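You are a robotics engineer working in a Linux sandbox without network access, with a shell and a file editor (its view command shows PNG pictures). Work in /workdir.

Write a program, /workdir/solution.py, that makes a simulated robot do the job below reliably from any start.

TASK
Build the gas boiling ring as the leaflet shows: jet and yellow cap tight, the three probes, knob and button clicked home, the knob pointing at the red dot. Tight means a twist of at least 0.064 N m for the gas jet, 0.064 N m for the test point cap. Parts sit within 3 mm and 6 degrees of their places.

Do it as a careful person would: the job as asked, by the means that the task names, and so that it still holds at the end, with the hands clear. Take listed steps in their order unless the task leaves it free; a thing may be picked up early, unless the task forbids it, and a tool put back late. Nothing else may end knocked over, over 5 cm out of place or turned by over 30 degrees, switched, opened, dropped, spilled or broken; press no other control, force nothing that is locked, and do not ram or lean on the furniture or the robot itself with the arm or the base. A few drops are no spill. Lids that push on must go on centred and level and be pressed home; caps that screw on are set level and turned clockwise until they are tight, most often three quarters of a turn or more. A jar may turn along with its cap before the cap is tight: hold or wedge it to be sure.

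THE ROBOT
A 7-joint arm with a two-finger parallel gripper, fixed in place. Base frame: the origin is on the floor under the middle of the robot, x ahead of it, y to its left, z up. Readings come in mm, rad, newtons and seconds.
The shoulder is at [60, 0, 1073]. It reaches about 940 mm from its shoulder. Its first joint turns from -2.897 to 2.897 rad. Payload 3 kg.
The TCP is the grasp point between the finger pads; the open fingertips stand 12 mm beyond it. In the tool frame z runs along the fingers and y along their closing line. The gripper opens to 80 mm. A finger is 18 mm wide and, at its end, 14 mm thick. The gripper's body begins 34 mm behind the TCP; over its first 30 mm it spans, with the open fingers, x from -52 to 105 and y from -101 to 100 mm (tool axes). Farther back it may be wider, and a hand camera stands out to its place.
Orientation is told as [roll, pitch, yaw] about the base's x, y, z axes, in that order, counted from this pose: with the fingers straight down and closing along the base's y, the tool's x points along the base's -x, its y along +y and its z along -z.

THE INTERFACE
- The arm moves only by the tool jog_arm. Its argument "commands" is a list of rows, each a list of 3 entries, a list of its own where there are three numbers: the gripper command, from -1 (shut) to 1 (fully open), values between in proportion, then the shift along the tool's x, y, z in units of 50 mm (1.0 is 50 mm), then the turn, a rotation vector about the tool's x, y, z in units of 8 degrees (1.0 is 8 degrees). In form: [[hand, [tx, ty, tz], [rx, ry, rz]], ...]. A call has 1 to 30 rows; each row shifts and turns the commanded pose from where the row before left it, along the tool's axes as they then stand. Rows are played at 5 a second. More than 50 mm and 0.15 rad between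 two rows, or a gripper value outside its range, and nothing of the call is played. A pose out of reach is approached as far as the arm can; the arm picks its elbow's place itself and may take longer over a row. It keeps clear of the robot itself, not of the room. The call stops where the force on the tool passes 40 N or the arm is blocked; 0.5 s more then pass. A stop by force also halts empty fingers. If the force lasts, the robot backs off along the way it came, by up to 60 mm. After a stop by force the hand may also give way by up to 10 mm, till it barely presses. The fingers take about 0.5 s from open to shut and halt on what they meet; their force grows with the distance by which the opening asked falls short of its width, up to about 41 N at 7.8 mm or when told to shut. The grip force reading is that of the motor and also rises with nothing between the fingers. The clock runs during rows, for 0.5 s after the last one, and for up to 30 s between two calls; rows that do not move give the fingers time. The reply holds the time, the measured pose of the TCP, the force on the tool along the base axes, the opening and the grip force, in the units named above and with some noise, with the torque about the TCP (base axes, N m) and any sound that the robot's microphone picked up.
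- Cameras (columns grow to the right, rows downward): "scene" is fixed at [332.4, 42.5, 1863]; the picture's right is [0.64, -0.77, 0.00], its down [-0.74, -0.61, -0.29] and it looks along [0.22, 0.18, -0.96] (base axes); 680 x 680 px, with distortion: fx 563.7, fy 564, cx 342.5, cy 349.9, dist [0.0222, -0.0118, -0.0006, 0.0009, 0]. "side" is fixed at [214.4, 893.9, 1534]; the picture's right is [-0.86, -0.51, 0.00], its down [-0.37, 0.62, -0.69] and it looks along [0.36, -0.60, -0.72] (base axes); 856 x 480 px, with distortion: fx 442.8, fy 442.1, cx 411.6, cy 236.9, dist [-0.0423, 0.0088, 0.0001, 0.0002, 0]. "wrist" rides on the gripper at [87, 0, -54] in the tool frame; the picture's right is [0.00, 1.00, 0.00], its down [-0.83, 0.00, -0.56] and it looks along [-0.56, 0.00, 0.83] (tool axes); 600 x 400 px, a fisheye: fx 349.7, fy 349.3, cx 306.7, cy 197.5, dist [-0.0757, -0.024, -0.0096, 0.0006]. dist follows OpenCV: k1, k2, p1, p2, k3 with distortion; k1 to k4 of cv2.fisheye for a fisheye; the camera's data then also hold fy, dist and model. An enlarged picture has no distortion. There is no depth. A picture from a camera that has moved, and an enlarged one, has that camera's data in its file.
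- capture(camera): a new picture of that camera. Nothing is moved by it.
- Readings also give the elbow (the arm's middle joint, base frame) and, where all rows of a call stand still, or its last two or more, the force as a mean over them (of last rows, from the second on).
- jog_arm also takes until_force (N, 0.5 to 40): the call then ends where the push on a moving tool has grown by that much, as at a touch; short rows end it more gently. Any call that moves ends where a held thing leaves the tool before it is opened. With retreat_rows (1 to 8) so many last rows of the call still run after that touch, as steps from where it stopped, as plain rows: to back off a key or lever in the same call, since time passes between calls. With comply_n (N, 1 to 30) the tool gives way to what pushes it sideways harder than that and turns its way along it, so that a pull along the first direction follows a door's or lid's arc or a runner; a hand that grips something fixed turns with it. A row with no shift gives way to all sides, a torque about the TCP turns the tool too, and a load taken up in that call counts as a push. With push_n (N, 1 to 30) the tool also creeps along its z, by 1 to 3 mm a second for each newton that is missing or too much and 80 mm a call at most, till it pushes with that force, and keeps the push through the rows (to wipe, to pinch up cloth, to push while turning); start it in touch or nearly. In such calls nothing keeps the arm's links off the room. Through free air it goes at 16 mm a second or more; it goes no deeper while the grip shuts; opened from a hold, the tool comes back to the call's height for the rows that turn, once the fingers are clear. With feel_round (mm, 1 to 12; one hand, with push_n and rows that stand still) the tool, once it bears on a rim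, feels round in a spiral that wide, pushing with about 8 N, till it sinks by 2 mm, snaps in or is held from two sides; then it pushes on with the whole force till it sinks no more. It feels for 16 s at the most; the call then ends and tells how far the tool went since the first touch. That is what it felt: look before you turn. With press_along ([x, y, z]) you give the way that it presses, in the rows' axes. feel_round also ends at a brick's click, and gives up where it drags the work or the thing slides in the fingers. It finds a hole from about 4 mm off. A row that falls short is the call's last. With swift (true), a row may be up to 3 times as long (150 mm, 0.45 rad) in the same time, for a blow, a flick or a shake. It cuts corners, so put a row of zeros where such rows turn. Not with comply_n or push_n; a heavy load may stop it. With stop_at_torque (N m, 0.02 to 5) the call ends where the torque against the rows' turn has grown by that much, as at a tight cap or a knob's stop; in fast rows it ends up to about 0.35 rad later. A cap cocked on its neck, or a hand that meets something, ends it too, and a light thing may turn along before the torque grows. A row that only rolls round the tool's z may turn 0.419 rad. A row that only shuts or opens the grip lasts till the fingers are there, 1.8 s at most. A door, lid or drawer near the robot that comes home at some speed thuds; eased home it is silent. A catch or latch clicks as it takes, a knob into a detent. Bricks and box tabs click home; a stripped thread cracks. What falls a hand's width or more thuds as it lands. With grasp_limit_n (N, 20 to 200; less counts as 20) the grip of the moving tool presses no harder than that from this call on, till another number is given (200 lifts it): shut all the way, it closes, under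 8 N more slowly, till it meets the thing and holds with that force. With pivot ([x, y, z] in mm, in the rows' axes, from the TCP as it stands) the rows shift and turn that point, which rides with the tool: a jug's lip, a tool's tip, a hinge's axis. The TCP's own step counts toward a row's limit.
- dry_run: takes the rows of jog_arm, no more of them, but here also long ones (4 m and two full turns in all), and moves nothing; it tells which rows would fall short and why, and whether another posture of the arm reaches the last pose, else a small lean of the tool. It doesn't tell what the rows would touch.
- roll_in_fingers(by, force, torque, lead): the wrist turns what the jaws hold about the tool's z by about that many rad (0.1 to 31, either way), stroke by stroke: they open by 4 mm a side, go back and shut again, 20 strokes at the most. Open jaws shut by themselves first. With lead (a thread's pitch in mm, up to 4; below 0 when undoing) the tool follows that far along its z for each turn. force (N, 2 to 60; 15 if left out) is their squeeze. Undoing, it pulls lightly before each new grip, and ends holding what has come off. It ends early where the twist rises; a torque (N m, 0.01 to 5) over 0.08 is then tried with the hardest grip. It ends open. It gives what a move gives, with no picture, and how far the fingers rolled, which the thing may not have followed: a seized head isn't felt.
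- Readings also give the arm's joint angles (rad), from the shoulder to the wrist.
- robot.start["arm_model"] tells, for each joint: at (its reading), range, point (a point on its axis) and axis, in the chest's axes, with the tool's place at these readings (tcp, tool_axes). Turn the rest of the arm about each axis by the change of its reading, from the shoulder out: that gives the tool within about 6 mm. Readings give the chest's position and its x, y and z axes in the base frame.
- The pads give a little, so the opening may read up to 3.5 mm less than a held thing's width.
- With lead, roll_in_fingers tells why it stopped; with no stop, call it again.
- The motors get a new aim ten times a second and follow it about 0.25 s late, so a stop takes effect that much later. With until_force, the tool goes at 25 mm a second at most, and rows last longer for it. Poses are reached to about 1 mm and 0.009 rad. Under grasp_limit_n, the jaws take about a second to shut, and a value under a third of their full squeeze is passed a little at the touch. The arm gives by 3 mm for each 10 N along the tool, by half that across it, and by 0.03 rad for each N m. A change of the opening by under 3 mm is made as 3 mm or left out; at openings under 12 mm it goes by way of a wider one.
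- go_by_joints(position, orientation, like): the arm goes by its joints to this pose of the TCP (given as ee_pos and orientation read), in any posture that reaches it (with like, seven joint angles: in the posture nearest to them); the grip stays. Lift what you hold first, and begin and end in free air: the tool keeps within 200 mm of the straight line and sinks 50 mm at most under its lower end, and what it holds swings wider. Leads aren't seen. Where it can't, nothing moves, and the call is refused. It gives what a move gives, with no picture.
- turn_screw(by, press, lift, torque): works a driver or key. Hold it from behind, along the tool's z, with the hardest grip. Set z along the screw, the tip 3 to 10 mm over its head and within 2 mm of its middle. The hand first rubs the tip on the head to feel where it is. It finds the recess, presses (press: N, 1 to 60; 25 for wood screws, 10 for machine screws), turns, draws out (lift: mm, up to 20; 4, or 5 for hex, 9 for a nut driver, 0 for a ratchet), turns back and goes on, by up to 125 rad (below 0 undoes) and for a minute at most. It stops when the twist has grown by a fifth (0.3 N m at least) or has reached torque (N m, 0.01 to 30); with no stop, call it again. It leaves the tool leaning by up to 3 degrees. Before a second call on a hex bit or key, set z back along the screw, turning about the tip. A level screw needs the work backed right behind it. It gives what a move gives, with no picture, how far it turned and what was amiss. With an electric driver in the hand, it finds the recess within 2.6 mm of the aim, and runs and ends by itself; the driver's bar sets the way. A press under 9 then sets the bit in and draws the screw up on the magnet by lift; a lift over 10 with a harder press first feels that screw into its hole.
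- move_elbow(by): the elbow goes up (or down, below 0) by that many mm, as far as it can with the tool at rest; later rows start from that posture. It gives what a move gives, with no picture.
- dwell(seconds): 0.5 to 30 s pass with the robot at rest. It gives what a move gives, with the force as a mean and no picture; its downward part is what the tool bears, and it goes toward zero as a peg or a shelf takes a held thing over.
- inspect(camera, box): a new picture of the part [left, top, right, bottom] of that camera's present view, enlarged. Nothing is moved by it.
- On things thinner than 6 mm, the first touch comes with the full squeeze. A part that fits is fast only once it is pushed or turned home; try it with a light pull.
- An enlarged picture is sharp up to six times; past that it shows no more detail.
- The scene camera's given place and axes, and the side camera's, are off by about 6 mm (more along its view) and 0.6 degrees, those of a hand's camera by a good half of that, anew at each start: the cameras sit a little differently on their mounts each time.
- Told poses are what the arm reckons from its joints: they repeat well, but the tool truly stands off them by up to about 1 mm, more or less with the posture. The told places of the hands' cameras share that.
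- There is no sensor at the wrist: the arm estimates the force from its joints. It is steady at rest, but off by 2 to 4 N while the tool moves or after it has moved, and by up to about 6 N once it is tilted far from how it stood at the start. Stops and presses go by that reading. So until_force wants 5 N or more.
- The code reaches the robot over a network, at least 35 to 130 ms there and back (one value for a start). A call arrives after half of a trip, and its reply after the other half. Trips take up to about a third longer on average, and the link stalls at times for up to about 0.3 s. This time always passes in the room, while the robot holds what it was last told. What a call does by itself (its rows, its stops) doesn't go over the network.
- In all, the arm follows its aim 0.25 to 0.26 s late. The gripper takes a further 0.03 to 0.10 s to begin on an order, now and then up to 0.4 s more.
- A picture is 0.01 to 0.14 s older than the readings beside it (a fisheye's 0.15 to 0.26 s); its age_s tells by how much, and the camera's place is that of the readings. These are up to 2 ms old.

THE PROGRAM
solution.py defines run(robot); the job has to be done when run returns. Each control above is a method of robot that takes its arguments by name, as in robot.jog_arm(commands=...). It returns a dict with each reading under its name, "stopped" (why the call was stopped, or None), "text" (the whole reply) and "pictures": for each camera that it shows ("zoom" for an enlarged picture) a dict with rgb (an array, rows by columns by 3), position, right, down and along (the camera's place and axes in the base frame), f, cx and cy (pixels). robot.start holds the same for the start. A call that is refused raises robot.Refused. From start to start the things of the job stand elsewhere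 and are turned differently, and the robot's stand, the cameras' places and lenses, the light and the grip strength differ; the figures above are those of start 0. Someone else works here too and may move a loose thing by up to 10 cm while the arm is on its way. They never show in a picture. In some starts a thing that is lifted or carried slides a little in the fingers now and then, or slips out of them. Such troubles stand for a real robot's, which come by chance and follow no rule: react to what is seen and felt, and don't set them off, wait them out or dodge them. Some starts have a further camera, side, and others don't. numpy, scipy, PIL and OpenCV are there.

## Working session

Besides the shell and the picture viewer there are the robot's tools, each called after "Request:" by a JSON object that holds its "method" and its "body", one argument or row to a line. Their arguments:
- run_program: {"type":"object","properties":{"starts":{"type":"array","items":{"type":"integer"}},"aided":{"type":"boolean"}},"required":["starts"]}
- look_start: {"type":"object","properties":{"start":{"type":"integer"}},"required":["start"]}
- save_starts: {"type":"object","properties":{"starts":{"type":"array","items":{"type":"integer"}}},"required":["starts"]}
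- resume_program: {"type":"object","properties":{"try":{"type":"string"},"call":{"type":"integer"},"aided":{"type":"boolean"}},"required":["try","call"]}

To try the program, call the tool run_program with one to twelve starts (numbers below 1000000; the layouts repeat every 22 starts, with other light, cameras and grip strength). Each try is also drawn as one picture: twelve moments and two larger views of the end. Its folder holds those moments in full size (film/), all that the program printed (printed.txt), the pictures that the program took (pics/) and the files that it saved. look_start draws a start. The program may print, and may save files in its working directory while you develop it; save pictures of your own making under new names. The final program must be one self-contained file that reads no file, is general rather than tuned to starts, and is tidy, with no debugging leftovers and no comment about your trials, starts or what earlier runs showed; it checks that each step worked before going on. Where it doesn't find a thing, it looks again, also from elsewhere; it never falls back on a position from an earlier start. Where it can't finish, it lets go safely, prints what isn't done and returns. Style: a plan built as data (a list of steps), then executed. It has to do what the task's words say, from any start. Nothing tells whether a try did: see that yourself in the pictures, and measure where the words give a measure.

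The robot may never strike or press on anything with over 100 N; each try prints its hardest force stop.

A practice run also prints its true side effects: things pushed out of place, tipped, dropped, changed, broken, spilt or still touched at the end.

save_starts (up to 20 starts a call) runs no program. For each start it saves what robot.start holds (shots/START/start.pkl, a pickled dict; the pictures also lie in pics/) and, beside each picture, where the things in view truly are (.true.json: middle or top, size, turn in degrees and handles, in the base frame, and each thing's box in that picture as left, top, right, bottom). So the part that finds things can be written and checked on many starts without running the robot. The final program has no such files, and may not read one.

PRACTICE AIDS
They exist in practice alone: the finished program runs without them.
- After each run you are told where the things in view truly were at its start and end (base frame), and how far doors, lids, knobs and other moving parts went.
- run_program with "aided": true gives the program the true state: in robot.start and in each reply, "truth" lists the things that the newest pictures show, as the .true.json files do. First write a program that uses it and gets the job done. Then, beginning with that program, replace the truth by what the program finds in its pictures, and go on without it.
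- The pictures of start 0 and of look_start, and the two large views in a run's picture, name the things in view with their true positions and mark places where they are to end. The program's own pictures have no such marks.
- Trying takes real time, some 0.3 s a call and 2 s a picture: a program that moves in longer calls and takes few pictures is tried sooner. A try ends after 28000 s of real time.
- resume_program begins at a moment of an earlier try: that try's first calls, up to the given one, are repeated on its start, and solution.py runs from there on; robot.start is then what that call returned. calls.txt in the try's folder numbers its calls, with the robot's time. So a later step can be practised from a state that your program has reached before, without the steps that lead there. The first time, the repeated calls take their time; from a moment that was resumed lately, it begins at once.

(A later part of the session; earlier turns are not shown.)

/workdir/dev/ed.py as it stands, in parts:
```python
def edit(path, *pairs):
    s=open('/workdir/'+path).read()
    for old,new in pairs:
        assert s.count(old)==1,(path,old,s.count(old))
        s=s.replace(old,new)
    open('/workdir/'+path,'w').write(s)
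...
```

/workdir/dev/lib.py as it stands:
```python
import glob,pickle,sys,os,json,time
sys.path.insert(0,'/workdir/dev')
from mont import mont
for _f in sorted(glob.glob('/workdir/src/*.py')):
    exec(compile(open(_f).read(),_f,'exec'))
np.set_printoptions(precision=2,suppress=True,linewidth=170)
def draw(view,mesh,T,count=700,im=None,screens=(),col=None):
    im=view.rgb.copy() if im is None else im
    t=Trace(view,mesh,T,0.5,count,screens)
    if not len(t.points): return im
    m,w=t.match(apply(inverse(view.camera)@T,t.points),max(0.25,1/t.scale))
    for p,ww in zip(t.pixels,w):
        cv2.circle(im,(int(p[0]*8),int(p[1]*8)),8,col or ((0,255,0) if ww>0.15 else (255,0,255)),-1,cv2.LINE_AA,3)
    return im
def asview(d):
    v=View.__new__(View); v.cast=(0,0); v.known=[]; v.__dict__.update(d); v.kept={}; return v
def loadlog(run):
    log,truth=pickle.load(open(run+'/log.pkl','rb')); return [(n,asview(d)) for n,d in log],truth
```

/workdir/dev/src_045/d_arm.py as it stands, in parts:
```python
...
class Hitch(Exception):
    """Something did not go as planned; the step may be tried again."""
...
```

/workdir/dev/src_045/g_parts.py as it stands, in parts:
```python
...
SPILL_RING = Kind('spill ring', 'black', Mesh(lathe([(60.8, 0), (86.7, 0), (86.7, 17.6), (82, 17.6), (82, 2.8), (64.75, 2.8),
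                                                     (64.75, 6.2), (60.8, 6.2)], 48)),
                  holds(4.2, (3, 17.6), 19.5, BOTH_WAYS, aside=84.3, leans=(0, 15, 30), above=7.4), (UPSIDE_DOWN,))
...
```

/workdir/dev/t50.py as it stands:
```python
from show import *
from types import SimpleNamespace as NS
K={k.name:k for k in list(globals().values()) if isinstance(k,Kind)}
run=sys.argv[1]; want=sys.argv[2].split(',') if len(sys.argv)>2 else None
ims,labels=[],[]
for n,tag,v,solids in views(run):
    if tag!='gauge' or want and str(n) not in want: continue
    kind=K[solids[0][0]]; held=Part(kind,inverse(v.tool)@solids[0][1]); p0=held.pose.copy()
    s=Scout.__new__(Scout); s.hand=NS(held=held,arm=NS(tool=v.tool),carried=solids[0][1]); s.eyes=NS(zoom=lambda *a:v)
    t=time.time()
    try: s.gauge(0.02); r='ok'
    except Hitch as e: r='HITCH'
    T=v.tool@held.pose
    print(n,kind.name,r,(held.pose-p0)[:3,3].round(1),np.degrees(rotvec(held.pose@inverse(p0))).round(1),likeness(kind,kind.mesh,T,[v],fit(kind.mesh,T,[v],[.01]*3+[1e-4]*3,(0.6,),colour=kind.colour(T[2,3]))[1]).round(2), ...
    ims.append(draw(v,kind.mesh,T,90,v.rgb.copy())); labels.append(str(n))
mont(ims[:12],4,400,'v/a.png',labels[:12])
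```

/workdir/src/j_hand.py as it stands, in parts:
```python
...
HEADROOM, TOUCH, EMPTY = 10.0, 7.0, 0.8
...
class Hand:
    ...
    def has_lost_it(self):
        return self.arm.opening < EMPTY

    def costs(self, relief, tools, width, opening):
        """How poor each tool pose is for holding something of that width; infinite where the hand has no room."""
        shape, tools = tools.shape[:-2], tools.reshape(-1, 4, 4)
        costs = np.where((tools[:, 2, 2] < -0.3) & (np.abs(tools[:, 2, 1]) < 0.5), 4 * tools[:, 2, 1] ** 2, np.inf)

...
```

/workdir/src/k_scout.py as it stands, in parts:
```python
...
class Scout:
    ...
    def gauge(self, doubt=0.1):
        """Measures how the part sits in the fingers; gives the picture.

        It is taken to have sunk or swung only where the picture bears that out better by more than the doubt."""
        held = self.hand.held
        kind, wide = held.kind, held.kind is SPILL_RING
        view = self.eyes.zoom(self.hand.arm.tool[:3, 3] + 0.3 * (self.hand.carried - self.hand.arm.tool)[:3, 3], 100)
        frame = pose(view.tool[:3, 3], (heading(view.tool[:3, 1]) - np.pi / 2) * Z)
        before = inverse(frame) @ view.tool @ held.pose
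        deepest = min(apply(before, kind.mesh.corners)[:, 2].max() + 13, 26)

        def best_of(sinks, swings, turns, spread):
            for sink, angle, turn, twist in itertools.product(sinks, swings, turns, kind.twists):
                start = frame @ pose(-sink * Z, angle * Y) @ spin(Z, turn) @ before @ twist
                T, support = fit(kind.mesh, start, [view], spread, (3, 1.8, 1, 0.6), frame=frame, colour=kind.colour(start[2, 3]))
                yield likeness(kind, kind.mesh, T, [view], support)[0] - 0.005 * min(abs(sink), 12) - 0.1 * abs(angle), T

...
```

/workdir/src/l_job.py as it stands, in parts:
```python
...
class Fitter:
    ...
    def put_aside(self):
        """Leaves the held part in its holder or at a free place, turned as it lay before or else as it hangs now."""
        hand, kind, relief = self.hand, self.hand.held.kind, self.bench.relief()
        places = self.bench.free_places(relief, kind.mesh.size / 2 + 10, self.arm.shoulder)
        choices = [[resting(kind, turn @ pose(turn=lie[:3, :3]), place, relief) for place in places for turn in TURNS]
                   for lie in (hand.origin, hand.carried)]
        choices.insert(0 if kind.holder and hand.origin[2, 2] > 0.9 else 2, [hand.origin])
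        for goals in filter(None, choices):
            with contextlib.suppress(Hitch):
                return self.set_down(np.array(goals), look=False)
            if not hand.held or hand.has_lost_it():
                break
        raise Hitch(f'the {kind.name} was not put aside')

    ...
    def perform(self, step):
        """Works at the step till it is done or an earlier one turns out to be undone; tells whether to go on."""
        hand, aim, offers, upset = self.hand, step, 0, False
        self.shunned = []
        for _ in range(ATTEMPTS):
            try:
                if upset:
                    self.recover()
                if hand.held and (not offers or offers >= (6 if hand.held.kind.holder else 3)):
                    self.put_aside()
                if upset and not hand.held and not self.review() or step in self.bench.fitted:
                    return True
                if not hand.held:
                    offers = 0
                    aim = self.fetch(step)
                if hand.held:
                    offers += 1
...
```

View /workdir/v/a.png

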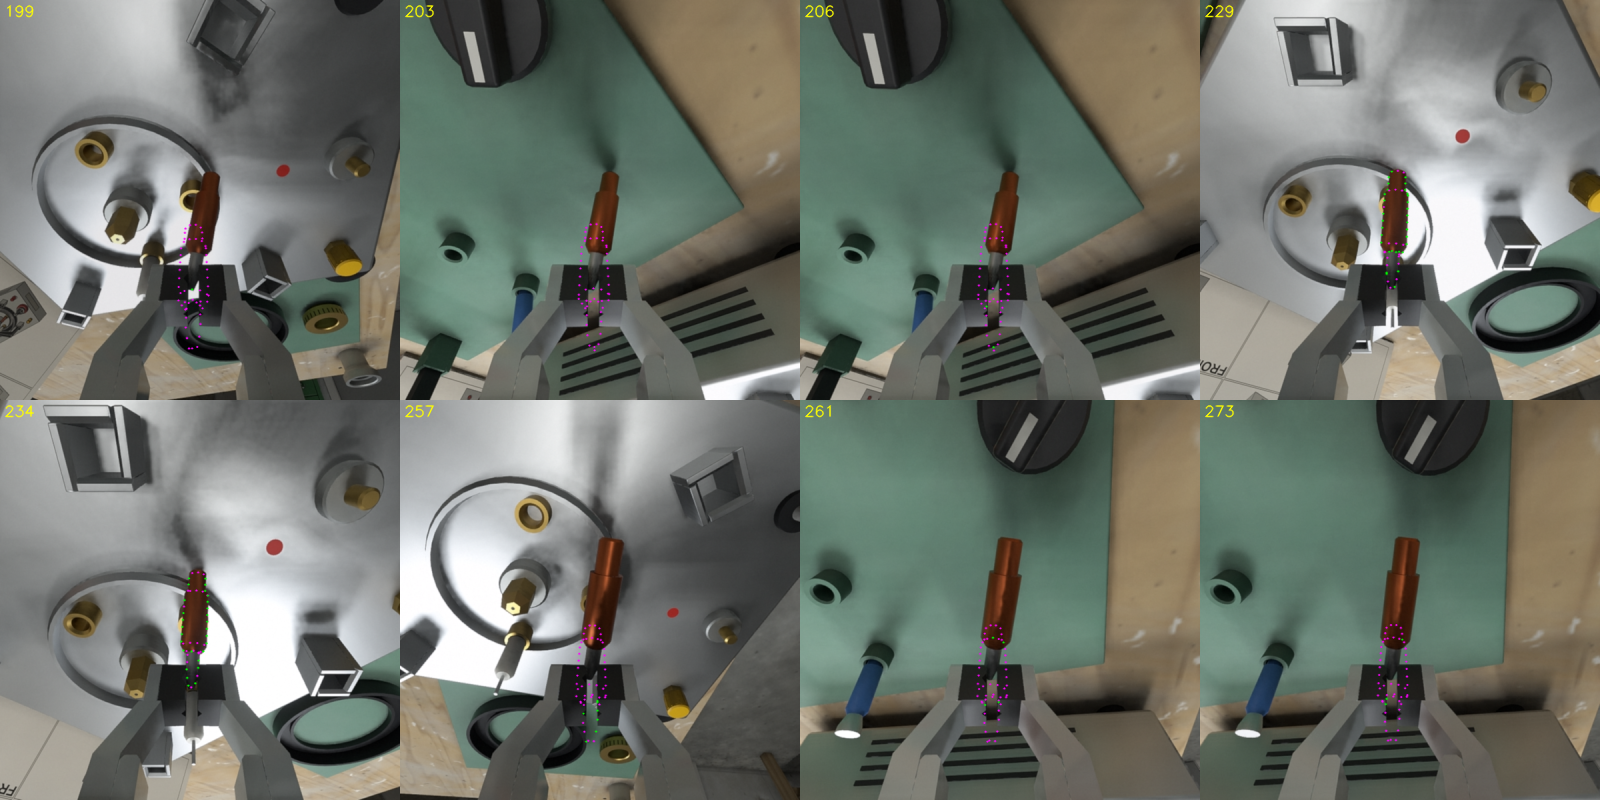

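```bash
cd /workdir; python - <<'E'
import sys; sys.path.insert(0,'dev')
from ed import *
edit('src/j_hand.py',
("""        return self.arm.opening < EMPTY
""","""        return self.arm.opening < EMPTY

    def has_slid(self):
        \"\"\"Whether the part has slid so far that it hangs by a thin end, if at all.\"\"\"
        return self.arm.opening < 0.6 * self.width
"""))
edit('src/k_scout.py',
("""        kind, wide = held.kind, held.kind is SPILL_RING
""","""        kind, wide = held.kind, held.kind is SPILL_RING
        if self.hand.has_slid():
            raise Hitch(f'the {kind.name} has slid from its hold')
"""))
edit('src/l_job.py',
("choices.insert(0 if kind.holder and hand.origin[2, 2] > 0.9 else 2, [hand.origin])",
 "choices.insert(0 if kind.holder and hand.origin[2, 2] > 0.9 and not hand.has_slid() else 2, [hand.origin])"),
("if hand.held and (not offers or offers >= (6 if hand.held.kind.holder else 3)):",
 "if hand.held and (hand.has_slid() or not 0 < offers < (6 if hand.held.kind.holder else 3)):"))
E
python dev/build.py; sed -i 's/s.hand=NS(/s.hand=NS(has_slid=lambda:False,/; s/s.gauge(0.02)/s.gauge()/' dev/t50.py
(OMP_NUM_THREADS=1 python dev/t50.py runs/045_start49 > /tmp/a49.txt; OMP_NUM_THREADS=1 python dev/t50.py runs/044_start46 >> /tmp/a49.txt ) & (OMP_NUM_THREADS=1 python dev/t50.py runs/045_start47 > /tmp/a47.txt;  OMP_NUM_THREADS=1 python dev/t50.py runs/045_start50 >> /tmp/a47.txt); wait; cat /tmp/a49.txt /tmp/a47.txt | awk '{ if ($0 ~ /HITCH/ || $NF+0>0.5) print }'; cat /tmp/a49.txt /tmp/a47.txt | wc -l; grep -h "grasp" runs/04[345]*/trace.txt | grep -E "/4.2" | head
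```

```text
2329 lines
200 thermocouple ok [-0.5  1.1 -0.5] [-0.6 -0.   0. ] [0.31] 0.9s
205 thermocouple ok [-0.4  0.7 -0.8] [-0.6 -0.   0. ] [0.28] 0.9s
258 spill ring HITCH [0. 0. 0.] [0. 0. 0.] [0.04] 3.9s
284 spill ring ok [-0.9  0.7 -0.2] [ 0.1  0.3 -0. ] [0.27] 3.0s
291 spill ring ok [-1.2  0.6 -0.5] [ 0.1 -0.1 -0. ] [0.42] 1.1s
177 thermocouple ok [-0.4  0.1 -0.1] [ 0.1 -0.  -0. ] [0.24] 0.8s
182 thermocouple ok [0.  0.1 0.2] [-0. -0.  0.] [0.27] 0.9s
237 spill ring ok [-0.1 -0.   0.1] [0.1 0.1 0. ] [0.47] 1.0s
243 spill ring ok [-0.4 -0.1  0.2] [ 0. -0. -0.] [0.42] 1.0s
206 spill ring ok [ 1.2 -0.2  0.2] [0. 0. 0.] [0.51] 1.3s
213 spill ring ok [ 0.8 -0.6 -0.2] [ 0. -0. -0.] [0.46] 1.3s
81 test point cap ok [-0.3 -0.9 -0.4] [ 0.1  0.  -0. ] [0.28] 0.6s
209 spill ring ok [-0.1  0.   0.2] [-0.  -0.1  0. ] [0.5] 1.1s
216 spill ring ok [0.2 0.1 0.1] [ 0.  -0.1  0. ] [0.46] 1.1s
377 pan rest ok [ 0.  -0.4  0. ] [-0.2 -0.  -0.8] [0.27] 0.6s
129
[236]   grasp 4.1/4.2 skew 0.0 [ 0.6 84.1 22. ]
[228]   grasp 2.5/4.2 skew 0.0 [ -0.2 -83.9  22.4]
[215]   grasp 2.5/4.2 skew 0.0 [  0.8 -84.5  22.4]
[245]   grasp 4.0/4.2 skew 0.0 [  0.5 -84.   21.8]
[222]   grasp 2.4/4.2 skew 0.0 [ 0.  84.1 23. ]
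[234]   grasp 2.4/4.2 skew 0.0 [-0.4 84.5 22.6]
[234]   grasp 4.1/4.2 skew 0.0 [ 0.5 84.7 23.1]
[204]   grasp 2.5/4.2 skew 0.0 [ 0.5 84.3 22.5]
[226]   grasp 2.5/4.2 skew 0.0 [-0.1 84.4 21. ]
[229]   grasp 3.8/4.2 skew 0.0 [-0.5 84.3 22.3]
```

```bash
cd /workdir; sed -i 's/return self.arm.opening < 0.6 \* self.width/return self.arm.opening < 0.7 * self.width - 1.5/' src/j_hand.py; python dev/build.py dev/trace.py; rm -rf dev/src_046; cp -r src dev/src_046
```

```text
2439 lines
```

Request:
{"method": "run_program", "body": {
  "starts": [52,53,54,55,56,57]
}}

```text
start 52: the program ran to its end; ended at 1534 s after 690 calls; force stops 0; side effects: none; picture: runs/046_start52/film.png
truly, at the start (base frame, mm): gas boiling ring middle [365.0, 560.0, 788.0], turned -52.0 degrees; spill ring middle [177.0, 788.0, 757.0], turned 46.0 degrees; burner body middle [-92.0, 806.0, 762.0], turned -168.0 degrees; flame ring middle [71.0, 700.0, 757.0], turned -45.0 degrees; burner cap middle [124.0, 597.0, 756.0], turned -9.0 degrees; pan rest middle [587.0, 497.0, 787.0], turned 44.0 degrees; pan rest middle [629.0, 454.0, 787.0], turned 44.0 degrees; pan rest middle [671.0, 411.0, 787.0], turned 44.0 degrees; pan rest middle [713.0, 368.0, 787.0], turned 44.0 degrees; knob bezel middle [593.0, 121.0, 744.0], turned 57.0 degrees; gas jet middle [730.0, 314.0, 749.0], turned 55.0 degrees; igniter middle [558.0, 386.0, 774.0], turned -46.0 degrees; thermocouple middle [597.0, 346.0, 776.0], turned -46.0 degrees; pilot burner middle [520.0, 425.0, 773.0], turned -46.0 degrees; gas knob middle [510.0, 268.0, 762.0], turned 0.0 degrees; spark button middle [575.0, 290.0, 756.0], turned -46.0 degrees
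truly, at the end (base frame, mm): gas boiling ring middle [364.0, 560.0, 788.0], turned -52.0 degrees; spill ring middle [376.0, 568.0, 819.0], turned 159.0 degrees; burner body middle [376.0, 568.0, 832.0], turned -170.0 degrees; flame ring middle [376.0, 568.0, 856.0], turned -46.0 degrees; burner cap middle [377.0, 567.0, 868.0], turned -53.0 degrees; pan rest middle [453.0, 559.0, 849.0], turned -7.0 degrees; pan rest middle [386.0, 646.0, 849.0], turned 83.0 degrees; pan rest middle [299.0, 578.0, 849.0], turned 173.0 degrees; pan rest middle [366.0, 492.0, 849.0], turned -97.0 degrees; knob bezel middle [268.0, 484.0, 814.0], turned 36.0 degrees; gas jet middle [376.0, 569.0, 832.0], turned -117.0 degrees; igniter middle [349.0, 604.0, 837.0], turned -13.0 degrees; thermocouple middle [341.0, 542.0, 838.0], turned -102.0 degrees; pilot burner middle [403.0, 534.0, 835.0], turned -1.0 degrees; gas knob middle [268.0, 485.0, 833.0], turned -51.0 degrees; spark button middle [317.0, 422.0, 822.0], turned -30.0 degrees
gas jet: the fingers shut on 0.0 mm, not on the gas jet
gas jet: the gas jet is not seen in the fingers
gas jet: the arm does not reach the place
gas jet: the arm does not reach the place
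gas jet: the arm does not reach the place
thermocouple: the arm was stopped: stopped in row 5: the held thing left the tool; the commanded pose is now the measured one
thermocouple: the arm was stopped: stopped in row 3: the held thing left the tool; the commanded pose is now the measured one
The boiling ring is built.

start 53: the program ran to its end; ended at 1956 s after 788 calls; force stops 0; side effects: none; picture: runs/046_start53/film.png
truly, at the start (base frame, mm): gas boiling ring middle [519.0, 268.0, 788.0], turned 89.0 degrees; spill ring middle [597.0, 551.0, 757.0], turned -92.0 degrees; burner body middle [448.0, 752.0, 762.0], turned 94.0 degrees; flame ring middle [415.0, 551.0, 757.0], turned -63.0 degrees; burner cap middle [375.0, 461.0, 752.0], turned 85.0 degrees; pan rest middle [670.0, 36.0, 787.0], turned -6.0 degrees; pan rest middle [664.0, -24.0, 787.0], turned -6.0 degrees; pan rest middle [658.0, -83.0, 787.0], turned -6.0 degrees; pan rest middle [652.0, -143.0, 787.0], turned -6.0 degrees; knob bezel middle [518.0, 79.0, 752.0], turned -68.0 degrees; gas jet middle [403.0, -208.0, 747.0], turned -112.0 degrees; igniter middle [566.0, -14.0, 774.0], turned -96.0 degrees; thermocouple middle [561.0, -68.0, 776.0], turned -96.0 degrees; pilot burner middle [572.0, 41.0, 773.0], turned -96.0 degrees; gas knob middle [413.0, 45.0, 760.0], turned -53.0 degrees; spark button middle [503.0, -88.0, 756.0], turned -96.0 degrees
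truly, at the end (base frame, mm): gas boiling ring middle [524.0, 262.0, 788.0], turned 88.0 degrees; spill ring middle [508.0, 263.0, 819.0], turned 110.0 degrees; burner body middle [509.0, 263.0, 832.0], turned 145.0 degrees; flame ring middle [508.0, 263.0, 856.0], turned -172.0 degrees; burner cap middle [508.0, 263.0, 868.0], turned -20.0 degrees; pan rest middle [456.0, 319.0, 849.0], turned 133.0 degrees; pan rest middle [452.0, 210.0, 849.0], turned -137.0 degrees; pan rest middle [562.0, 205.0, 849.0], turned -47.0 degrees; pan rest middle [566.0, 315.0, 849.0], turned 43.0 degrees; knob bezel middle [645.0, 257.0, 814.0], turned 33.0 degrees; gas jet middle [509.0, 262.0, 832.0], turned -92.0 degrees; igniter middle [508.0, 218.0, 837.0], turned 178.0 degrees; thermocouple middle [553.0, 261.0, 838.0], turned -151.0 degrees; pilot burner middle [511.0, 306.0, 835.0], turned 4.0 degrees; gas knob middle [646.0, 258.0, 833.0], turned 87.0 degrees; spark button middle [649.0, 338.0, 822.0], turned 158.0 degrees
gas jet: the gas jet is not seen in the fingers
spill ring: the spill ring is not seen in the fingers
spill ring: the arm was stopped: stopped in row 4: the held thing left the tool; the commanded pose is now the measured one
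spill ring: the spill ring is not to be seen
spill ring: the spill ring does not sit right
spill ring: the spill ring does not sit right
pan rest 4: the arm was stopped: stopped in row 10: the held thing left the tool; the commanded pose is now the measured one
The boiling ring is built.

start 54: the program ran to its end; ended at 1109 s after 523 calls; force stops 0; side effects: none; picture: runs/046_start54/film.png
truly, at the start (base frame, mm): gas boiling ring middle [560.0, 231.0, 788.0], turned -92.0 degrees; spill ring middle [597.0, 545.0, 757.0], turned -90.0 degrees; burner body middle [497.0, 773.0, 762.0], turned 17.0 degrees; flame ring middle [424.0, 533.0, 757.0], turned 50.0 degrees; burner cap middle [416.0, 408.0, 754.0], turned -158.0 degrees; pan rest middle [668.0, 18.0, 787.0], turned -4.0 degrees; pan rest middle [664.0, -42.0, 787.0], turned -4.0 degrees; pan rest middle [659.0, -102.0, 787.0], turned -4.0 degrees; pan rest middle [655.0, -162.0, 787.0], turned -4.0 degrees; knob bezel middle [461.0, 40.0, 752.0], turned -13.0 degrees; gas jet middle [536.0, -165.0, 755.0], turned 84.0 degrees; igniter middle [566.0, -35.0, 774.0], turned -94.0 degrees; thermocouple middle [561.0, -90.0, 776.0], turned -94.0 degrees; pilot burner middle [570.0, 20.0, 773.0], turned -94.0 degrees; gas knob middle [398.0, -35.0, 758.0], turned 95.0 degrees; spark button middle [505.0, -110.0, 756.0], turned -94.0 degrees
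truly, at the end (base frame, mm): gas boiling ring middle [559.0, 231.0, 788.0], turned -92.0 degrees; spill ring middle [575.0, 229.0, 819.0], turned -36.0 degrees; burner body middle [574.0, 229.0, 832.0], turned 103.0 degrees; flame ring middle [574.0, 229.0, 856.0], turned 96.0 degrees; burner cap middle [574.0, 229.0, 868.0], turned 141.0 degrees; pan rest middle [627.0, 173.0, 849.0], turned -47.0 degrees; pan rest middle [632.0, 282.0, 849.0], turned 43.0 degrees; pan rest middle [522.0, 287.0, 849.0], turned 133.0 degrees; pan rest middle [518.0, 177.0, 849.0], turned -137.0 degrees; knob bezel middle [438.0, 235.0, 814.0], turned -136.0 degrees; gas jet middle [574.0, 230.0, 832.0], turned 160.0 degrees; igniter middle [576.0, 274.0, 837.0], turned 175.0 degrees; thermocouple middle [531.0, 232.0, 838.0], turned 173.0 degrees; pilot burner middle [573.0, 186.0, 835.0], turned 3.0 degrees; gas knob middle [438.0, 236.0, 833.0], turned -93.0 degrees; spark button middle [434.0, 156.0, 822.0], turned -125.0 degrees
The boiling ring is built.

start 55: the program ran to its end; ended at 1185 s after 542 calls; force stops 0; side effects: none; picture: runs/046_start55/film.png
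truly, at the start (base frame, mm): gas boiling ring middle [669.0, 240.0, 788.0], turned -90.0 degrees; spill ring middle [703.0, 563.0, 757.0], turned -22.0 degrees; burner body middle [505.0, 724.0, 762.0], turned 101.0 degrees; flame ring middle [485.0, 557.0, 754.0], turned 120.0 degrees; burner cap middle [486.0, 451.0, 749.0], turned -136.0 degrees; pan rest middle [746.0, 39.0, 787.0], turned 3.0 degrees; pan rest middle [750.0, -21.0, 787.0], turned 3.0 degrees; pan rest middle [753.0, -81.0, 787.0], turned 3.0 degrees; pan rest middle [757.0, -141.0, 787.0], turned 3.0 degrees; knob bezel middle [492.0, -133.0, 749.0], turned 174.0 degrees; gas jet middle [694.0, -175.0, 755.0], turned 29.0 degrees; igniter middle [651.0, -27.0, 774.0], turned -87.0 degrees; thermocouple middle [655.0, -82.0, 776.0], turned -87.0 degrees; pilot burner middle [648.0, 28.0, 773.0], turned -87.0 degrees; gas knob middle [544.0, -48.0, 762.0], turned 44.0 degrees; spark button middle [647.0, -119.0, 756.0], turned -3.0 degrees
truly, at the end (base frame, mm): gas boiling ring middle [669.0, 240.0, 788.0], turned -90.0 degrees; spill ring middle [684.0, 240.0, 819.0], turned -131.0 degrees; burner body middle [684.0, 240.0, 832.0], turned -176.0 degrees; flame ring middle [685.0, 241.0, 856.0], turned -179.0 degrees; burner cap middle [685.0, 241.0, 868.0], turned -129.0 degrees; pan rest middle [738.0, 185.0, 849.0], turned -45.0 degrees; pan rest middle [739.0, 294.0, 849.0], turned 45.0 degrees; pan rest middle [629.0, 295.0, 849.0], turned 135.0 degrees; pan rest middle [629.0, 185.0, 849.0], turned -135.0 degrees; knob bezel middle [547.0, 241.0, 814.0], turned 171.0 degrees; gas jet middle [684.0, 240.0, 832.0], turned -68.0 degrees; igniter middle [684.0, 284.0, 837.0],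 turned 177.0 degrees; thermocouple middle [640.0, 240.0, 838.0], turned -54.0 degrees; pilot burner middle [683.0, 196.0, 835.0], turned 21.0 degrees; gas knob middle [547.0, 241.0, 833.0], turned -89.0 degrees; spark button middle [546.0, 161.0, 822.0], turned 7.0 degrees
The boiling ring is built.

start 56: the program ran to its end; ended at 1124 s after 530 calls; force stops 0; side effects: none; picture: runs/046_start56/film.png
truly, at the start (base frame, mm): gas boiling ring middle [370.0, 589.0, 788.0], turned -41.0 degrees; spill ring middle [179.0, 835.0, 757.0], turned -46.0 degrees; burner body middle [-5.0, 832.0, 770.0], turned -157.0 degrees; flame ring middle [69.0, 729.0, 757.0], turned -46.0 degrees; burner cap middle [130.0, 666.0, 756.0], turned -46.0 degrees; pan rest middle [590.0, 513.0, 787.0], turned 49.0 degrees; pan rest middle [635.0, 474.0, 787.0], turned 49.0 degrees; pan rest middle [681.0, 435.0, 787.0], turned 49.0 degrees; pan rest middle [726.0, 396.0, 787.0], turned 49.0 degrees; knob bezel middle [544.0, 217.0, 751.0], turned -47.0 degrees; gas jet middle [769.0, 276.0, 747.0], turned -96.0 degrees; igniter middle [571.0, 399.0, 774.0], turned -41.0 degrees; thermocouple middle [613.0, 364.0, 776.0], turned -41.0 degrees; pilot burner middle [530.0, 435.0, 773.0], turned -41.0 degrees; gas knob middle [459.0, 322.0, 762.0], turned -128.0 degrees; spark button middle [596.0, 306.0, 756.0], turned -41.0 degrees
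truly, at the end (base frame, mm): gas boiling ring middle [370.0, 589.0, 788.0], turned -41.0 degrees; spill ring middle [380.0, 600.0, 819.0], turned 70.0 degrees; burner body middle [381.0, 600.0, 832.0], turned -157.0 degrees; flame ring middle [381.0, 599.0, 856.0], turned -81.0 degrees; burner cap middle [381.0, 600.0, 868.0], turned -66.0 degrees; pan rest middle [457.0, 605.0, 849.0], turned 4.0 degrees; pan rest middle [374.0, 677.0, 849.0], turned 94.0 degrees; pan rest middle [303.0, 594.0, 849.0], turned -176.0 degrees; pan rest middle [386.0, 523.0, 849.0], turned -86.0 degrees; knob bezel middle [290.0, 496.0, 814.0], turned -61.0 degrees; gas jet middle [380.0, 600.0, 832.0], turned 141.0 degrees; igniter middle [347.0, 629.0, 837.0], turned -147.0 degrees; thermocouple middle [351.0, 567.0, 838.0], turned -10.0 degrees; pilot burner middle [413.0, 571.0, 835.0], turned 56.0 degrees; gas knob middle [290.0, 497.0, 833.0], turned -40.0 degrees; spark button middle [350.0, 444.0, 822.0], turned -124.0 degrees
The boiling ring is built.

start 57: the program ran to its end; ended at 1047 s after 517 calls; force stops 0; side effects: none; picture: runs/046_start57/film.png
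truly, at the start (base frame, mm): gas boiling ring middle [625.0, 201.0, 788.0], turned -93.0 degrees; spill ring middle [643.0, 501.0, 757.0], turned -92.0 degrees; burner body middle [455.0, 706.0, 762.0], turned 137.0 degrees; flame ring middle [486.0, 522.0, 757.0], turned -58.0 degrees; burner cap middle [460.0, 400.0, 756.0], turned 86.0 degrees; pan rest middle [714.0, -17.0, 787.0], turned -1.0 degrees; pan rest middle [712.0, -77.0, 787.0], turned -1.0 degrees; pan rest middle [711.0, -137.0, 787.0], turned -1.0 degrees; pan rest middle [709.0, -197.0, 787.0], turned -1.0 degrees; knob bezel middle [683.0, -266.0, 744.0], turned -157.0 degrees; gas jet middle [553.0, -262.0, 747.0], turned 50.0 degrees; igniter middle [614.0, -75.0, 774.0], turned -91.0 degrees; thermocouple middle [613.0, -130.0, 776.0], turned -91.0 degrees; pilot burner middle [615.0, -20.0, 773.0], turned -91.0 degrees; gas knob middle [516.0, -118.0, 762.0], turned 1.0 degrees; spark button middle [581.0, -167.0, 756.0], turned -61.0 degrees
truly, at the end (base frame, mm): gas boiling ring middle [625.0, 201.0, 788.0], turned -93.0 degrees; spill ring middle [641.0, 201.0, 819.0], turned 16.0 degrees; burner body middle [640.0, 200.0, 832.0], turned 128.0 degrees; flame ring middle [640.0, 200.0, 856.0], turned -122.0 degrees; burner cap middle [639.0, 201.0, 868.0], turned -172.0 degrees; pan rest middle [692.0, 142.0, 849.0], turned -48.0 degrees; pan rest middle [698.0, 251.0, 849.0], turned 42.0 degrees; pan rest middle [589.0, 258.0, 849.0], turned 132.0 degrees; pan rest middle [582.0, 148.0, 849.0], turned -138.0 degrees; knob bezel middle [503.0, 208.0, 814.0], turned 124.0 degrees; gas jet middle [640.0, 200.0, 832.0], turned -169.0 degrees; igniter middle [643.0, 244.0, 837.0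], turned 171.0 degrees; thermocouple middle [596.0, 202.0, 838.0], turned -28.0 degrees; pilot burner middle [638.0, 156.0, 835.0], turned 2.0 degrees; gas knob middle [503.0, 208.0, 833.0], turned -92.0 degrees; spark button middle [499.0, 128.0, 822.0], turned -120.0 degrees
pan rest 4: the arm was stopped: stopped in row 4: the held thing left the tool; the commanded pose is now the measured one
The boiling ring is built.
```

```bash
cd /workdir; sed -n '/find_parts/,/STEP gas jet/p' runs/046_start52/trace.txt | cut -c1-200 | head -130 | tail -108
```

```text
[31]       test point cap 0.54 at [555.2 187.9 748.5] tilt 14
[31]       pilot burner 0.50 at [522.4 425.7 771.6] tilt 1
[31]       pan rest 0.48 at [630.2 453.6 786.8] tilt 0
[31]       pan rest 0.47 at [671.5 410.2 786.9] tilt 0
[31]       spill ring 0.46 at [178.5 785.9 755.4] tilt 0
[31]       burner body 0.46 at [-91.5 805.9 761. ] tilt 1
[31]       gas knob 0.46 at [510.7 268.4 761. ] tilt 0
[31]       pan rest 0.45 at [712.5 365.5 786.7] tilt 1
[31]       thermocouple 0.35 at [599.  346.1 774.5] tilt 0
[31]       igniter 0.34 at [560.3 386.  773.1] tilt 1
[31]       gas jet 0.34 at [729.7 311.7 749.1] tilt 126
[33]   refine thermocouple True 0.32 at [597.4 345.7 774.4] tilt 1
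[35]   refine igniter True 0.51 at [558.4 385.5 774.2] tilt 1
[37]   refine gas jet True 0.50 at [730.  313.2 749.2] tilt 126
[50] find_parts 109s wanted 1 found 3
[50]       pan rest 0.45 at [583.  508.3 776.8] tilt 5
[50]       pan rest 0.45 at [249.3 626.8 776.6] tilt 21
[50]       pan rest 0.13 at [461.2 466.8 781.4] tilt 13
[52]   refine pan rest True 0.57 at [587.  497.9 786.4] tilt 2
[54]   refine pan rest False 0.45 at [249.3 626.8 776.6] tilt 21
[57]   refine pan rest False 0.13 at [461.2 466.8 781.4] tilt 13
[59]   refine gas jet True 0.55 at [730.2 314.3 749.4] tilt 126
[59]   plan none
[59]   HALT [574.6 241.8 755.2] [ 0.7 -0.7  0. ]
[59]   plan cost 24.5 at [-8.4 -0.2 -3.2] hold lean 102 tool x [-0.8  0.5  0.4] z [-0.4  0.2 -0.9]
[62]   refine gas jet True 0.59 at [730.2 313.9 748.6] tilt 126
[62]   plan cost 29.0 at [-10.6   1.3  -0.3] hold lean 109 tool x [0.2 0.8 0.6] z [ 0.1  0.6 -0.8]
[65]   refine gas jet True 0.59 at [730.6 313.6 748.6] tilt 126
[65]   plan cost 27.3 at [-10.6   1.2  -0.3] hold lean 109 tool x [0.2 0.8 0.6] z [ 0.1  0.6 -0.8]
[70]   lower 0.3 [-0.6  0.5] F [0.6, -0.8, 1.8]
[71] HITCH the fingers shut on 0.0 mm, not on the gas jet
[73]   RECOVERED False
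[73]   REVIEWED ['gas jet', 'test point cap', 'igniter']
[75]   refine gas jet True 0.47 at [732.  302.3 746.9] tilt 90
[75]   plan none
[75]   HALT [412.1 482.7 809.4] [0. 0. 1.]
[75]   plan cost 27.3 at [-10.4  -3.9  12.9] hold lean 71 tool x [ 0.2 -0.9 -0.4] z [-0.1  0.4 -0.9]
[78]   refine gas jet True 0.56 at [731.3 302.1 746.9] tilt 90
[78]   plan cost 26.9 at [-10.4  -3.9  13.1] hold lean 70 tool x [ 0.2 -0.9 -0.4] z [-0.1  0.4 -0.9]
[84]   lower 0.4 [-0.3 -0.1] F [-0.9, -0.5, 3.0]
[85]   grasp 13.9/24.0 gap 14 skew 0.7 [-7.4 -3.9 15. ]
[88] HITCH the gas jet is not seen in the fingers
[88]   gauge [0. 0. 0.] [0. 0. 0.] 0.04 0.14 n180 at [411.4 482.4 844.4] tilt 0
[89]   RECOVERED True
[95]   lower 2.6 [0.1 0.3] F [-0.3, 1.0, 6.0]
[96]   REVIEWED ['gas jet', 'test point cap', 'igniter']
[99]   refine gas jet True 0.61 at [409.8 488.4 817.4] tilt 90
[99]   plan cost 6.4 at [-8.5  0.  15. ] hold lean 35 tool x [ 0.2 -0.5 -0.8] z [-0.3  0.8 -0.6]
[102]   refine gas jet True 0.45 at [409.6 488.  817.4] tilt 90
[102]   plan cost 7.1 at [-8.5  0.  18. ] hold lean 35 tool x [ 0.2 -0.5 -0.8] z [-0.2  0.8 -0.6]
[104]     jog_arm {} [411.6, 469.4, 862.1] F [-0.3, -0.3, 3.0] w 31.9 ['out of reach, approached as far as the arm can: row 9 (row 9: joint 7 at its end (1 is at the shoulder); short by 3.0 mm and 0.1
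[105]     jog_arm {} [410.8, 469.1, 861.5] F [0.0, -0.5, 3.0] w 31.9 ['out of reach, approached as far as the arm can: row 1 (row 1: joint 7 at its end (1 is at the shoulder); short by 1.0 mm and 0.10
[105] HITCH the arm does not reach the place
[107]     jog_arm {} [410.9, 469.1, 867.8] F [-0.3, -0.6, 2.2] w 41.0 ['out of reach, approached as far as the arm can: row 1 (row 1: joint 7 at its end (1 is at the shoulder); short by 13.0 mm and 0.
[107]   RECOVERED False
[107]   REVIEWED ['gas jet', 'test point cap', 'igniter']
[108]     jog_arm {} [410.0, 468.9, 874.3] F [-0.9, -0.6, 1.6] w 41.0 ['out of reach, approached as far as the arm can: row 1 (row 1: joint 7 at its end (1 is at the shoulder); short by 17.0 mm and 0.
[109]     go_by_joints {} [311.1, 336.1, 1073.1] F [0.4, 0.8, 0.3] w 41.0 []
[111]   refine gas jet True 0.61 at [409.3 488.4 817.4] tilt 90
[111]   plan cost 7.3 at [-7.   0.  10.5] hold lean 35 tool x [ 0.2 -0.5 -0.8] z [-0.3  0.8 -0.6]
[114]   refine gas jet True 0.46 at [410.9 483.7 817.4] tilt 90
[114]   plan cost 7.7 at [-7.  0. 21.] hold lean 35 tool x [ 0.2 -0.5 -0.8] z [-0.3  0.8 -0.6]
[117]   refine gas jet True 0.46 at [409.5 488.1 817.4] tilt 90
[117]   plan cost 7.2 at [-7.   0.  10.5] hold lean 35 tool x [ 0.2 -0.5 -0.8] z [-0.3  0.8 -0.6]
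[120]   refine gas jet True 0.48 at [410.7 483.8 817.4] tilt 90
[120]   plan cost 7.7 at [-7.  0. 21.] hold lean 35 tool x [ 0.2 -0.5 -0.8] z [-0.3  0.8 -0.6]
[123]   refine gas jet True 0.45 at [410.  486.6 817.4] tilt 90
[125]     jog_arm {} [415.2, 461.9, 860.6] F [-0.1, 0.2, 2.0] w 31.9 ['out of reach, approached as far as the arm can: row 9 (row 9: joint 7 at its end (1 is at the shoulder); short by 2.0 mm and 0.10
[126]     jog_arm {} [414.7, 461.2, 859.0] F [0.7, 0.0, 1.4] w 31.9 ['out of reach, approached as far as the arm can: row 1 (row 1: joint 7 at its end (1 is at the shoulder); short by 2.0 mm and 0.105
[126] HITCH the arm does not reach the place
[128]     jog_arm {} [414.5, 461.4, 867.4] F [0.5, 0.0, 0.8] w 41.0 ['out of reach, approached as far as the arm can: row 1 (row 1: joint 7 at its end (1 is at the shoulder); short by 12.0 mm and 0.01
[128]   RECOVERED False
[128]   REVIEWED ['gas jet', 'test point cap', 'igniter']
[129]     jog_arm {} [413.4, 460.2, 874.8] F [1.3, 0.9, 1.7] w 41.0 ['out of reach, approached as far as the arm can: row 1 (row 1: joint 7 at its end (1 is at the shoulder); short by 15.0 mm and 0.01
[130]     go_by_joints {} [315.3, 332.7, 1073.5] F [-1.0, 0.2, -1.5] w 41.0 []
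[132]   refine gas jet True 0.54 at [409.  488.6 817.4] tilt 90
[132]   plan cost 7.3 at [-7.   0.  10.5] hold lean 35 tool x [ 0.2 -0.5 -0.8] z [-0.3  0.8 -0.6]
[135]   refine gas jet True 0.47 at [409.3 488.  817.4] tilt 90
[135]   plan cost 7.2 at [-7.   0.  10.5] hold lean 35 tool x [ 0.2 -0.5 -0.8] z [-0.3  0.8 -0.6]
[137]     jog_arm {} [411.0, 476.7, 868.4] F [0.2, -0.2, 2.4] w 31.9 ['out of reach, approached as far as the arm can: row 8 (row 8: joint 7 at its end (1 is at the shoulder); short by 1.0 mm and 0.05
[138]     jog_arm {} [410.9, 476.3, 867.6] F [-0.2, -0.5, 3.0] w 31.9 ['out of reach, approached as far as the arm can: row 1 (row 1: joint 7 at its end (1 is at the shoulder); short by 1.0 mm and 0.1
[138] HITCH the arm does not reach the place
[140]     jog_arm {} [411.1, 476.4, 880.0] F [-0.4, -0.5, 2.3] w 41.0 ['out of reach, approached as far as the arm can: row 1 (row 1: joint 7 at its end (1 is at the shoulder); short by 8.0 mm and 0.0
[140]   RECOVERED False
[140]   REVIEWED ['gas jet', 'test point cap', 'igniter']
[141]     jog_arm {} [409.7, 476.0, 887.6] F [-0.3, -0.1, 2.0] w 41.0 ['out of reach, approached as far as the arm can: row 1 (row 1: joint 7 at its end (1 is at the shoulder); short by 16.0 mm and 0.
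[142]     go_by_joints {} [308.1, 338.3, 1073.4] F [0.1, 1.1, -0.8] w 41.0 []
[145]   refine gas jet True 0.60 at [409.4 488.6 817.4] tilt 90
[145]   plan cost 7.4 at [-8.5  0.  16.5] hold lean 35 tool x [-0.2  0.5  0.8] z [-0.3  0.8 -0.6]
[149]   refine gas jet True 0.61 at [409.7 489.9 817.3] tilt 90
[149]   plan cost 6.9 at [-8.5 -0.  13.5] hold lean 35 tool x [-0.2  0.6  0.8] z [-0.3  0.8 -0.6]
[154]   lower -0.4 [ 0.4 -0.1] F [0.0, 0.5, 3.6]
[155]   grasp 16.1/16 gap 16 skew 0.0 [ 1.2 -0.4 15.8]
[159]   gauge [ 1.1 -0.7 -0.5] [ 0.1  4.9 -0.1] 0.34 0.47 n30 at [377.4 569.7 865.2] tilt 5
[159]      base 0.35 [-0.9 -0.1  0.3]
[163]   lower 0.1 [0.2 0.1] F [-0.4, 0.7, 2.4]
[164]   gauge [-0.1  0.2  0.2] [ 0.1  0.  -0.1] 0.43 0.50 n30 at [375.9 568.8 845.5] tilt 0
[164]      base 0.33 [0.2 0.1 0.2]
[167]     jog_arm {'until_force': 7.0} [382.7, 564.1, 838.8] F [0.1, 1.3, 2.7] w 15.8 ['stopped in row 6: touch']
[167]   lower 5.9 [0.5 0.8] F [0.1, 1.3, 2.7]
[167]   offered [-0.3  1.   3.9]
[172]      base 0.51 [ 0.3 -0.4 -0.1]
[177]   lower -0.2 [ 0.  -0.3] F [-0.1, 0.0, 1.3]
[178]     roll_in_fingers {} [376.6, 569.3, 837.0] F [-1.0, -0.7, 0.2] w 26.4 ['stopped: the twist at the wrist rose to the torque asked for']
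[179]     roll_in_fingers {} [377.0, 569.3, 836.9] F [-1.1, 0.0, -0.5] w 24.5 ['stopped: the twist at the wrist rose to the torque asked for']
[181]      base 0.50 [0.1 0.6 0. ]
[181]   seat gas jet [ 0.1  0.1 -0.3] [ 0.4 -0.3 25.4] 0.51
[181] STEP gas jet True clock 579 real 1508
```

```bash
cd /workdir; sed -n '/STEP pilot/,/STEP spill/p' runs/046_start53/trace.txt | cut -c1-180 | head -150
```

```text
[244] STEP pilot burner True clock 649 real 983
[246]   refine spill ring True 0.54 at [595.8 552.  756.1] tilt 0
[246]   plan cost 1.3 at [-42.1  73.   22.5] hold lean 0 tool x [-0.2 -1.  -0. ] z [ 0.  0. -1.]
[249]   refine spill ring True 0.50 at [595.9 551.4 756.3] tilt 0
[249]   plan cost 1.4 at [ 73.  -42.1  22.5] hold lean 0 tool x [-0.3 -0.9  0. ] z [-0. -0. -1.]
[254]   lower 0.2 [-0.2  0.1] F [-0.8, 0.3, 0.3]
[255]   grasp 2.7/4.2 gap 16 skew 0.0 [ -0.2 -84.5  22.7]
[259] HITCH the spill ring is not seen in the fingers
[259]   gauge [0. 0. 0.] [0. 0. 0.] 0.05 0.17 n196 at [499.  270.4 878.8] tilt 0
[260]     jog_arm {} [424.9, 286.2, 910.6] F [-1.3, -0.7, -0.5] w 0.0 ['stopped in row 4: the held thing left the tool']
[260] HITCH the arm was stopped: stopped in row 4: the held thing left the tool; the commanded pose is now the measured one
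[262]   RECOVERED False
[262]   REVIEWED ['spill ring', 'burner body', 'flame ring']
[264]   refine spill ring False 0.00 at [502.2 267.9 821.3] tilt 0
[266] find_parts 29s wanted 1 found 0
[277] find_parts 28s wanted 1 found 0
[288] find_parts 29s wanted 1 found 0
[301] find_parts 28s wanted 1 found 1
[301]       spill ring 0.32 at [670.  910.1 798.1] tilt 147
[312] find_parts 30s wanted 1 found 0
[326] find_parts 32s wanted 1 found 0
[338] find_parts 29s wanted 1 found 1
[338]       spill ring 0.53 at [663.8 894.5 807.4] tilt 147
[338] HITCH the spill ring is not to be seen
[340]   RECOVERED False
[340]   REVIEWED ['spill ring', 'burner body', 'flame ring']
[351] find_parts 29s wanted 1 found 0
[363] find_parts 28s wanted 1 found 0
[375] find_parts 27s wanted 1 found 1
[375]       spill ring 0.48 at [656.4 888.1 811.8] tilt 147
[386] find_parts 26s wanted 1 found 1
[386]       spill ring 0.15 at [526.3 312.8 833.7] tilt 8
[388]   refine spill ring True 0.50 at [525.5 309.4 836.4] tilt 7
[390]   refine spill ring True 0.49 at [525.3 309.3 836.3] tilt 7
[390]   plan cost 1.3 at [21.8 81.4 22.5] hold lean 0 tool x [-1.  -0.2 -0.1] z [ 0.1  0.1 -1. ]
[393]   refine spill ring True 0.44 at [525.8 309.  837.1] tilt 7
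[393]   plan cost 1.3 at [21.8 81.4 22.5] hold lean 0 tool x [-1.  -0.2 -0.1] z [ 0.1  0.1 -1. ]
[398]   lower -0.1 [-0.1  0.2] F [-1.0, 1.2, -1.5]
[399]   grasp 3.9/4.2 gap 16 skew 0.0 [ -0.2 -84.6  22.1]
[402]   gauge [-2.6  0.8  2.4] [-1.5  0.  -0. ] 0.28 0.51 n46 at [501.5 270.5 876. ] tilt 2
[402]      base 0.13 [ 0.8 -1.1 -0.5]
[408]   lower -0.3 [-0.   0.3] F [-1.3, -0.5, -3.1]
[409]   gauge [0.  0.2 0.2] [-0.1  0.1 -0. ] 0.45 0.45 n46 at [502.7 267.5 830.7] tilt 0
[409]      base 0.15 [-0.5  0.4  0.1]
[413]     jog_arm {'until_force': 7.0} [418.5, 266.7, 834.3] F [0.3, 1.0, -1.0] w 3.9 ['stopped in row 4: touch']
[413]   lower 3.5 [ 0.4 -0. ] F [0.3, 1.0, -1.0]
[413]   offered [ 0.  -0.5  2. ]
[416]      base 0.14 [ 0.3 -0.  -0.2]
[416]   seat spill ring [ 0.2 -0.2  4.2] [-2.6  2.3 -0.1] 0.47
[418]   seat spill ring [0.5 0.3 3.5] [-0.7  1.3 -1.3] 0.26
[418] HITCH the spill ring does not sit right
[420]   RECOVERED False
[420]   REVIEWED ['spill ring', 'burner body', 'flame ring']
[422]   refine spill ring True 0.19 at [502.  268.5 823.4] tilt 3
[424]   refine spill ring True 0.50 at [501.7 267.4 824.3] tilt 4
[424]   plan cost 1.3 at [-81.4 -21.8  22.5] hold lean 0 tool x [-0.5 -0.9  0. ] z [ 0. -0. -1.]
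[427]   refine spill ring True 0.34 at [501.8 268.1 824.6] tilt 3
[427]   plan cost 1.4 at [-81.4 -21.8  22.5] hold lean 0 tool x [-0.4 -0.9  0. ] z [ 0. -0. -1.]
[432]   lower -0.5 [-0.1 -0.3] F [-2.1, 0.1, -1.1]
[433]   grasp 2.4/4.2 gap 16 skew 0.0 [ -2.6 -83.8  22.6]
[436]   gauge [-3.7  0.3  3.2] [-0.7 -0.3 -0. ] 0.23 0.26 n196 at [502.3 270.5 875.1] tilt 1
[436]      base 0.14 [-1.4 -0.3 -0.5]
[442]   lower -0.2 [-0.3  0.1] F [-0.9, 0.0, -1.9]
[443]   gauge [0.3 0.5 0.7] [-1.4  0.5 -0. ] 0.44 0.45 n46 at [500.9 266.4 830.5] tilt 1
[443]      base 0.13 [-0.1 -0.2  0.1]
[447]     jog_arm {'until_force': 7.0} [420.3, 242.8, 835.1] F [-2.2, 0.6, 1.1] w 2.0 ['stopped in row 4: touch']
[447]   lower 3.3 [-0.2  0.2] F [-2.2, 0.6, 1.1]
[447]   offered [-0.2 -0.1  2.1]
[450]      base 0.14 [-0.2 -1.7  0.1]
[450]   seat spill ring [2.5 0.3 4.5] [-3.1  1.9  0.7] 0.45
[452]   seat spill ring [ 2.6 -0.1  4.9] [-2.5  1.2  0.9] 0.35
[452] HITCH the spill ring does not sit right
[454]   RECOVERED False
[454]   REVIEWED ['spill ring', 'burner body', 'flame ring']
[456]   refine spill ring True 0.59 at [501.4 267.6 824.1] tilt 4
[456]   plan cost 1.3 at [-73.   42.2  22.5] hold lean 0 tool x [-0.9 -0.4 -0. ] z [ 0.1 -0.  -1. ]
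[459]   refine spill ring True 0.45 at [500.4 267.3 824. ] tilt 4
[459]   plan cost 2.4 at [84.3 -0.  22.5] hold lean 0 tool x [-0.5 -0.9 -0. ] z [ 0.1 -0.  -1. ]
[462]   refine spill ring True 0.40 at [500.3 267.9 824.4] tilt 4
[462]   plan cost 2.2 at [-73.   42.2  22.5] hold lean 0 tool x [-0.9 -0.4 -0. ] z [ 0.1 -0.  -1. ]
[465]   refine spill ring True 0.44 at [500.3 267.5 824.1] tilt 4
[465]   plan cost 1.4 at [-73.   42.2  22.5] hold lean 0 tool x [-0.9 -0.5 -0. ] z [ 0.1 -0.  -1. ]
[470]   lower 0.3 [-0.6  0.2] F [-1.2, -0.3, -2.0]
[471]   grasp 3.2/4.2 gap 16 skew 0.0 [  3.8 -83.4  23.1]
[475]   gauge [ 0.  -0.   4.1] [-0.6  1.2  0. ] 0.16 0.26 n146 at [501.  264.7 874.6] tilt 2
[475]      base 0.21 [ 1.3 -0.6 -1. ]
[481]   lower 0.5 [-0.1 -0.2] F [-0.9, 1.0, -3.1]
[482]   gauge [ 4.7  0.4 -2. ] [-1.6 -0.4  0.1] 0.28 0.34 n46 at [504.3 260.1 833.3] tilt 2
[482]      base 0.17 [ 0.9 -0.1 -0.2]
[486]     jog_arm {'until_force': 7.0} [426.6, 229.9, 834.4] F [-1.0, -0.9, -0.3] w 3.1 ['stopped in row 4: touch']
[486]   lower 3.9 [ 0.5 -0.5] F [-1.0, -0.9, -0.3]
[486]   offered [-0.2 -0.4  2. ]
[489]      base 0.26 [ 2.9 -0.4 -1.2]
[489]   seat spill ring [-1.  -0.6  0.1] [ 0.  -0.3 -1.3] 0.45
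[489] STEP spill ring True clock 1430 real 2070
```

```bash
cd /workdir; python dev/show.py runs/046_start53 259,264,265,266,388,409,416,418,450,482,489 4 400; sed -n '1,/find_parts/p' runs/046_start53/trace.txt | cut -c1-150; grep " base " runs/046_start53/trace.txt | cut -c1-60 | awk '{printf "%s %s; ", $1, $3}'
```

```text
[2] find_base [582.2 -42.4 808.6] 0.09
[4] find_base [500.1 268.9 807. ] 0.45
[6] find_base [500.3 268.9 807.3] 0.45
[13] calibrate [502.7 267.9 810.1] [-1.5 -0.1  2.2] [-5.5 -1.4  4.5] 0.43
[25] find_parts 102s wanted 16 found 17
[69] 0.47; [74] 0.46; [83] 0.53; [92] 0.47; [128] 0.43; [133] 0.32; [141] 0.38; [150] 0.47; [165] 0.44; [170] 0.42; [179] 0.45; [193] 0.47; [198] 0.47; [207] 0.49; [222] 0.54; [227] 0.52; [244] 0.51; [402] 0.13; [409] 0.15; [416] 0.14; [436] 0.14; [443] 0.13; [450] 0.14; [475] 0.21; [482] 0.17; [489] 0.26; [504] 0.50; [510] 0.48; [517] 0.48; [531] 0.50; [536] 0.50; [543] 0.55; [557] 0.48; [562] 0.48; [568] 0.53; [570] 0.46; [584] 0.62; [589] 0.74; [596] 0.58; [611] 0.44; [616] 0.41; [625] 0.44; [639] 0.55; [644] 0.55; [651] 0.54; [668] 0.46; [682] 0.53; [687] 0.53; [694] 0.52; [710] 0.35; [716] 0.37; [723] 0.39; [737] 0.35; [742] 0.39; [751] 0.39; [766] 0.49; [771] 0.50; [780] 0.46; [783] 0.48; 
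```

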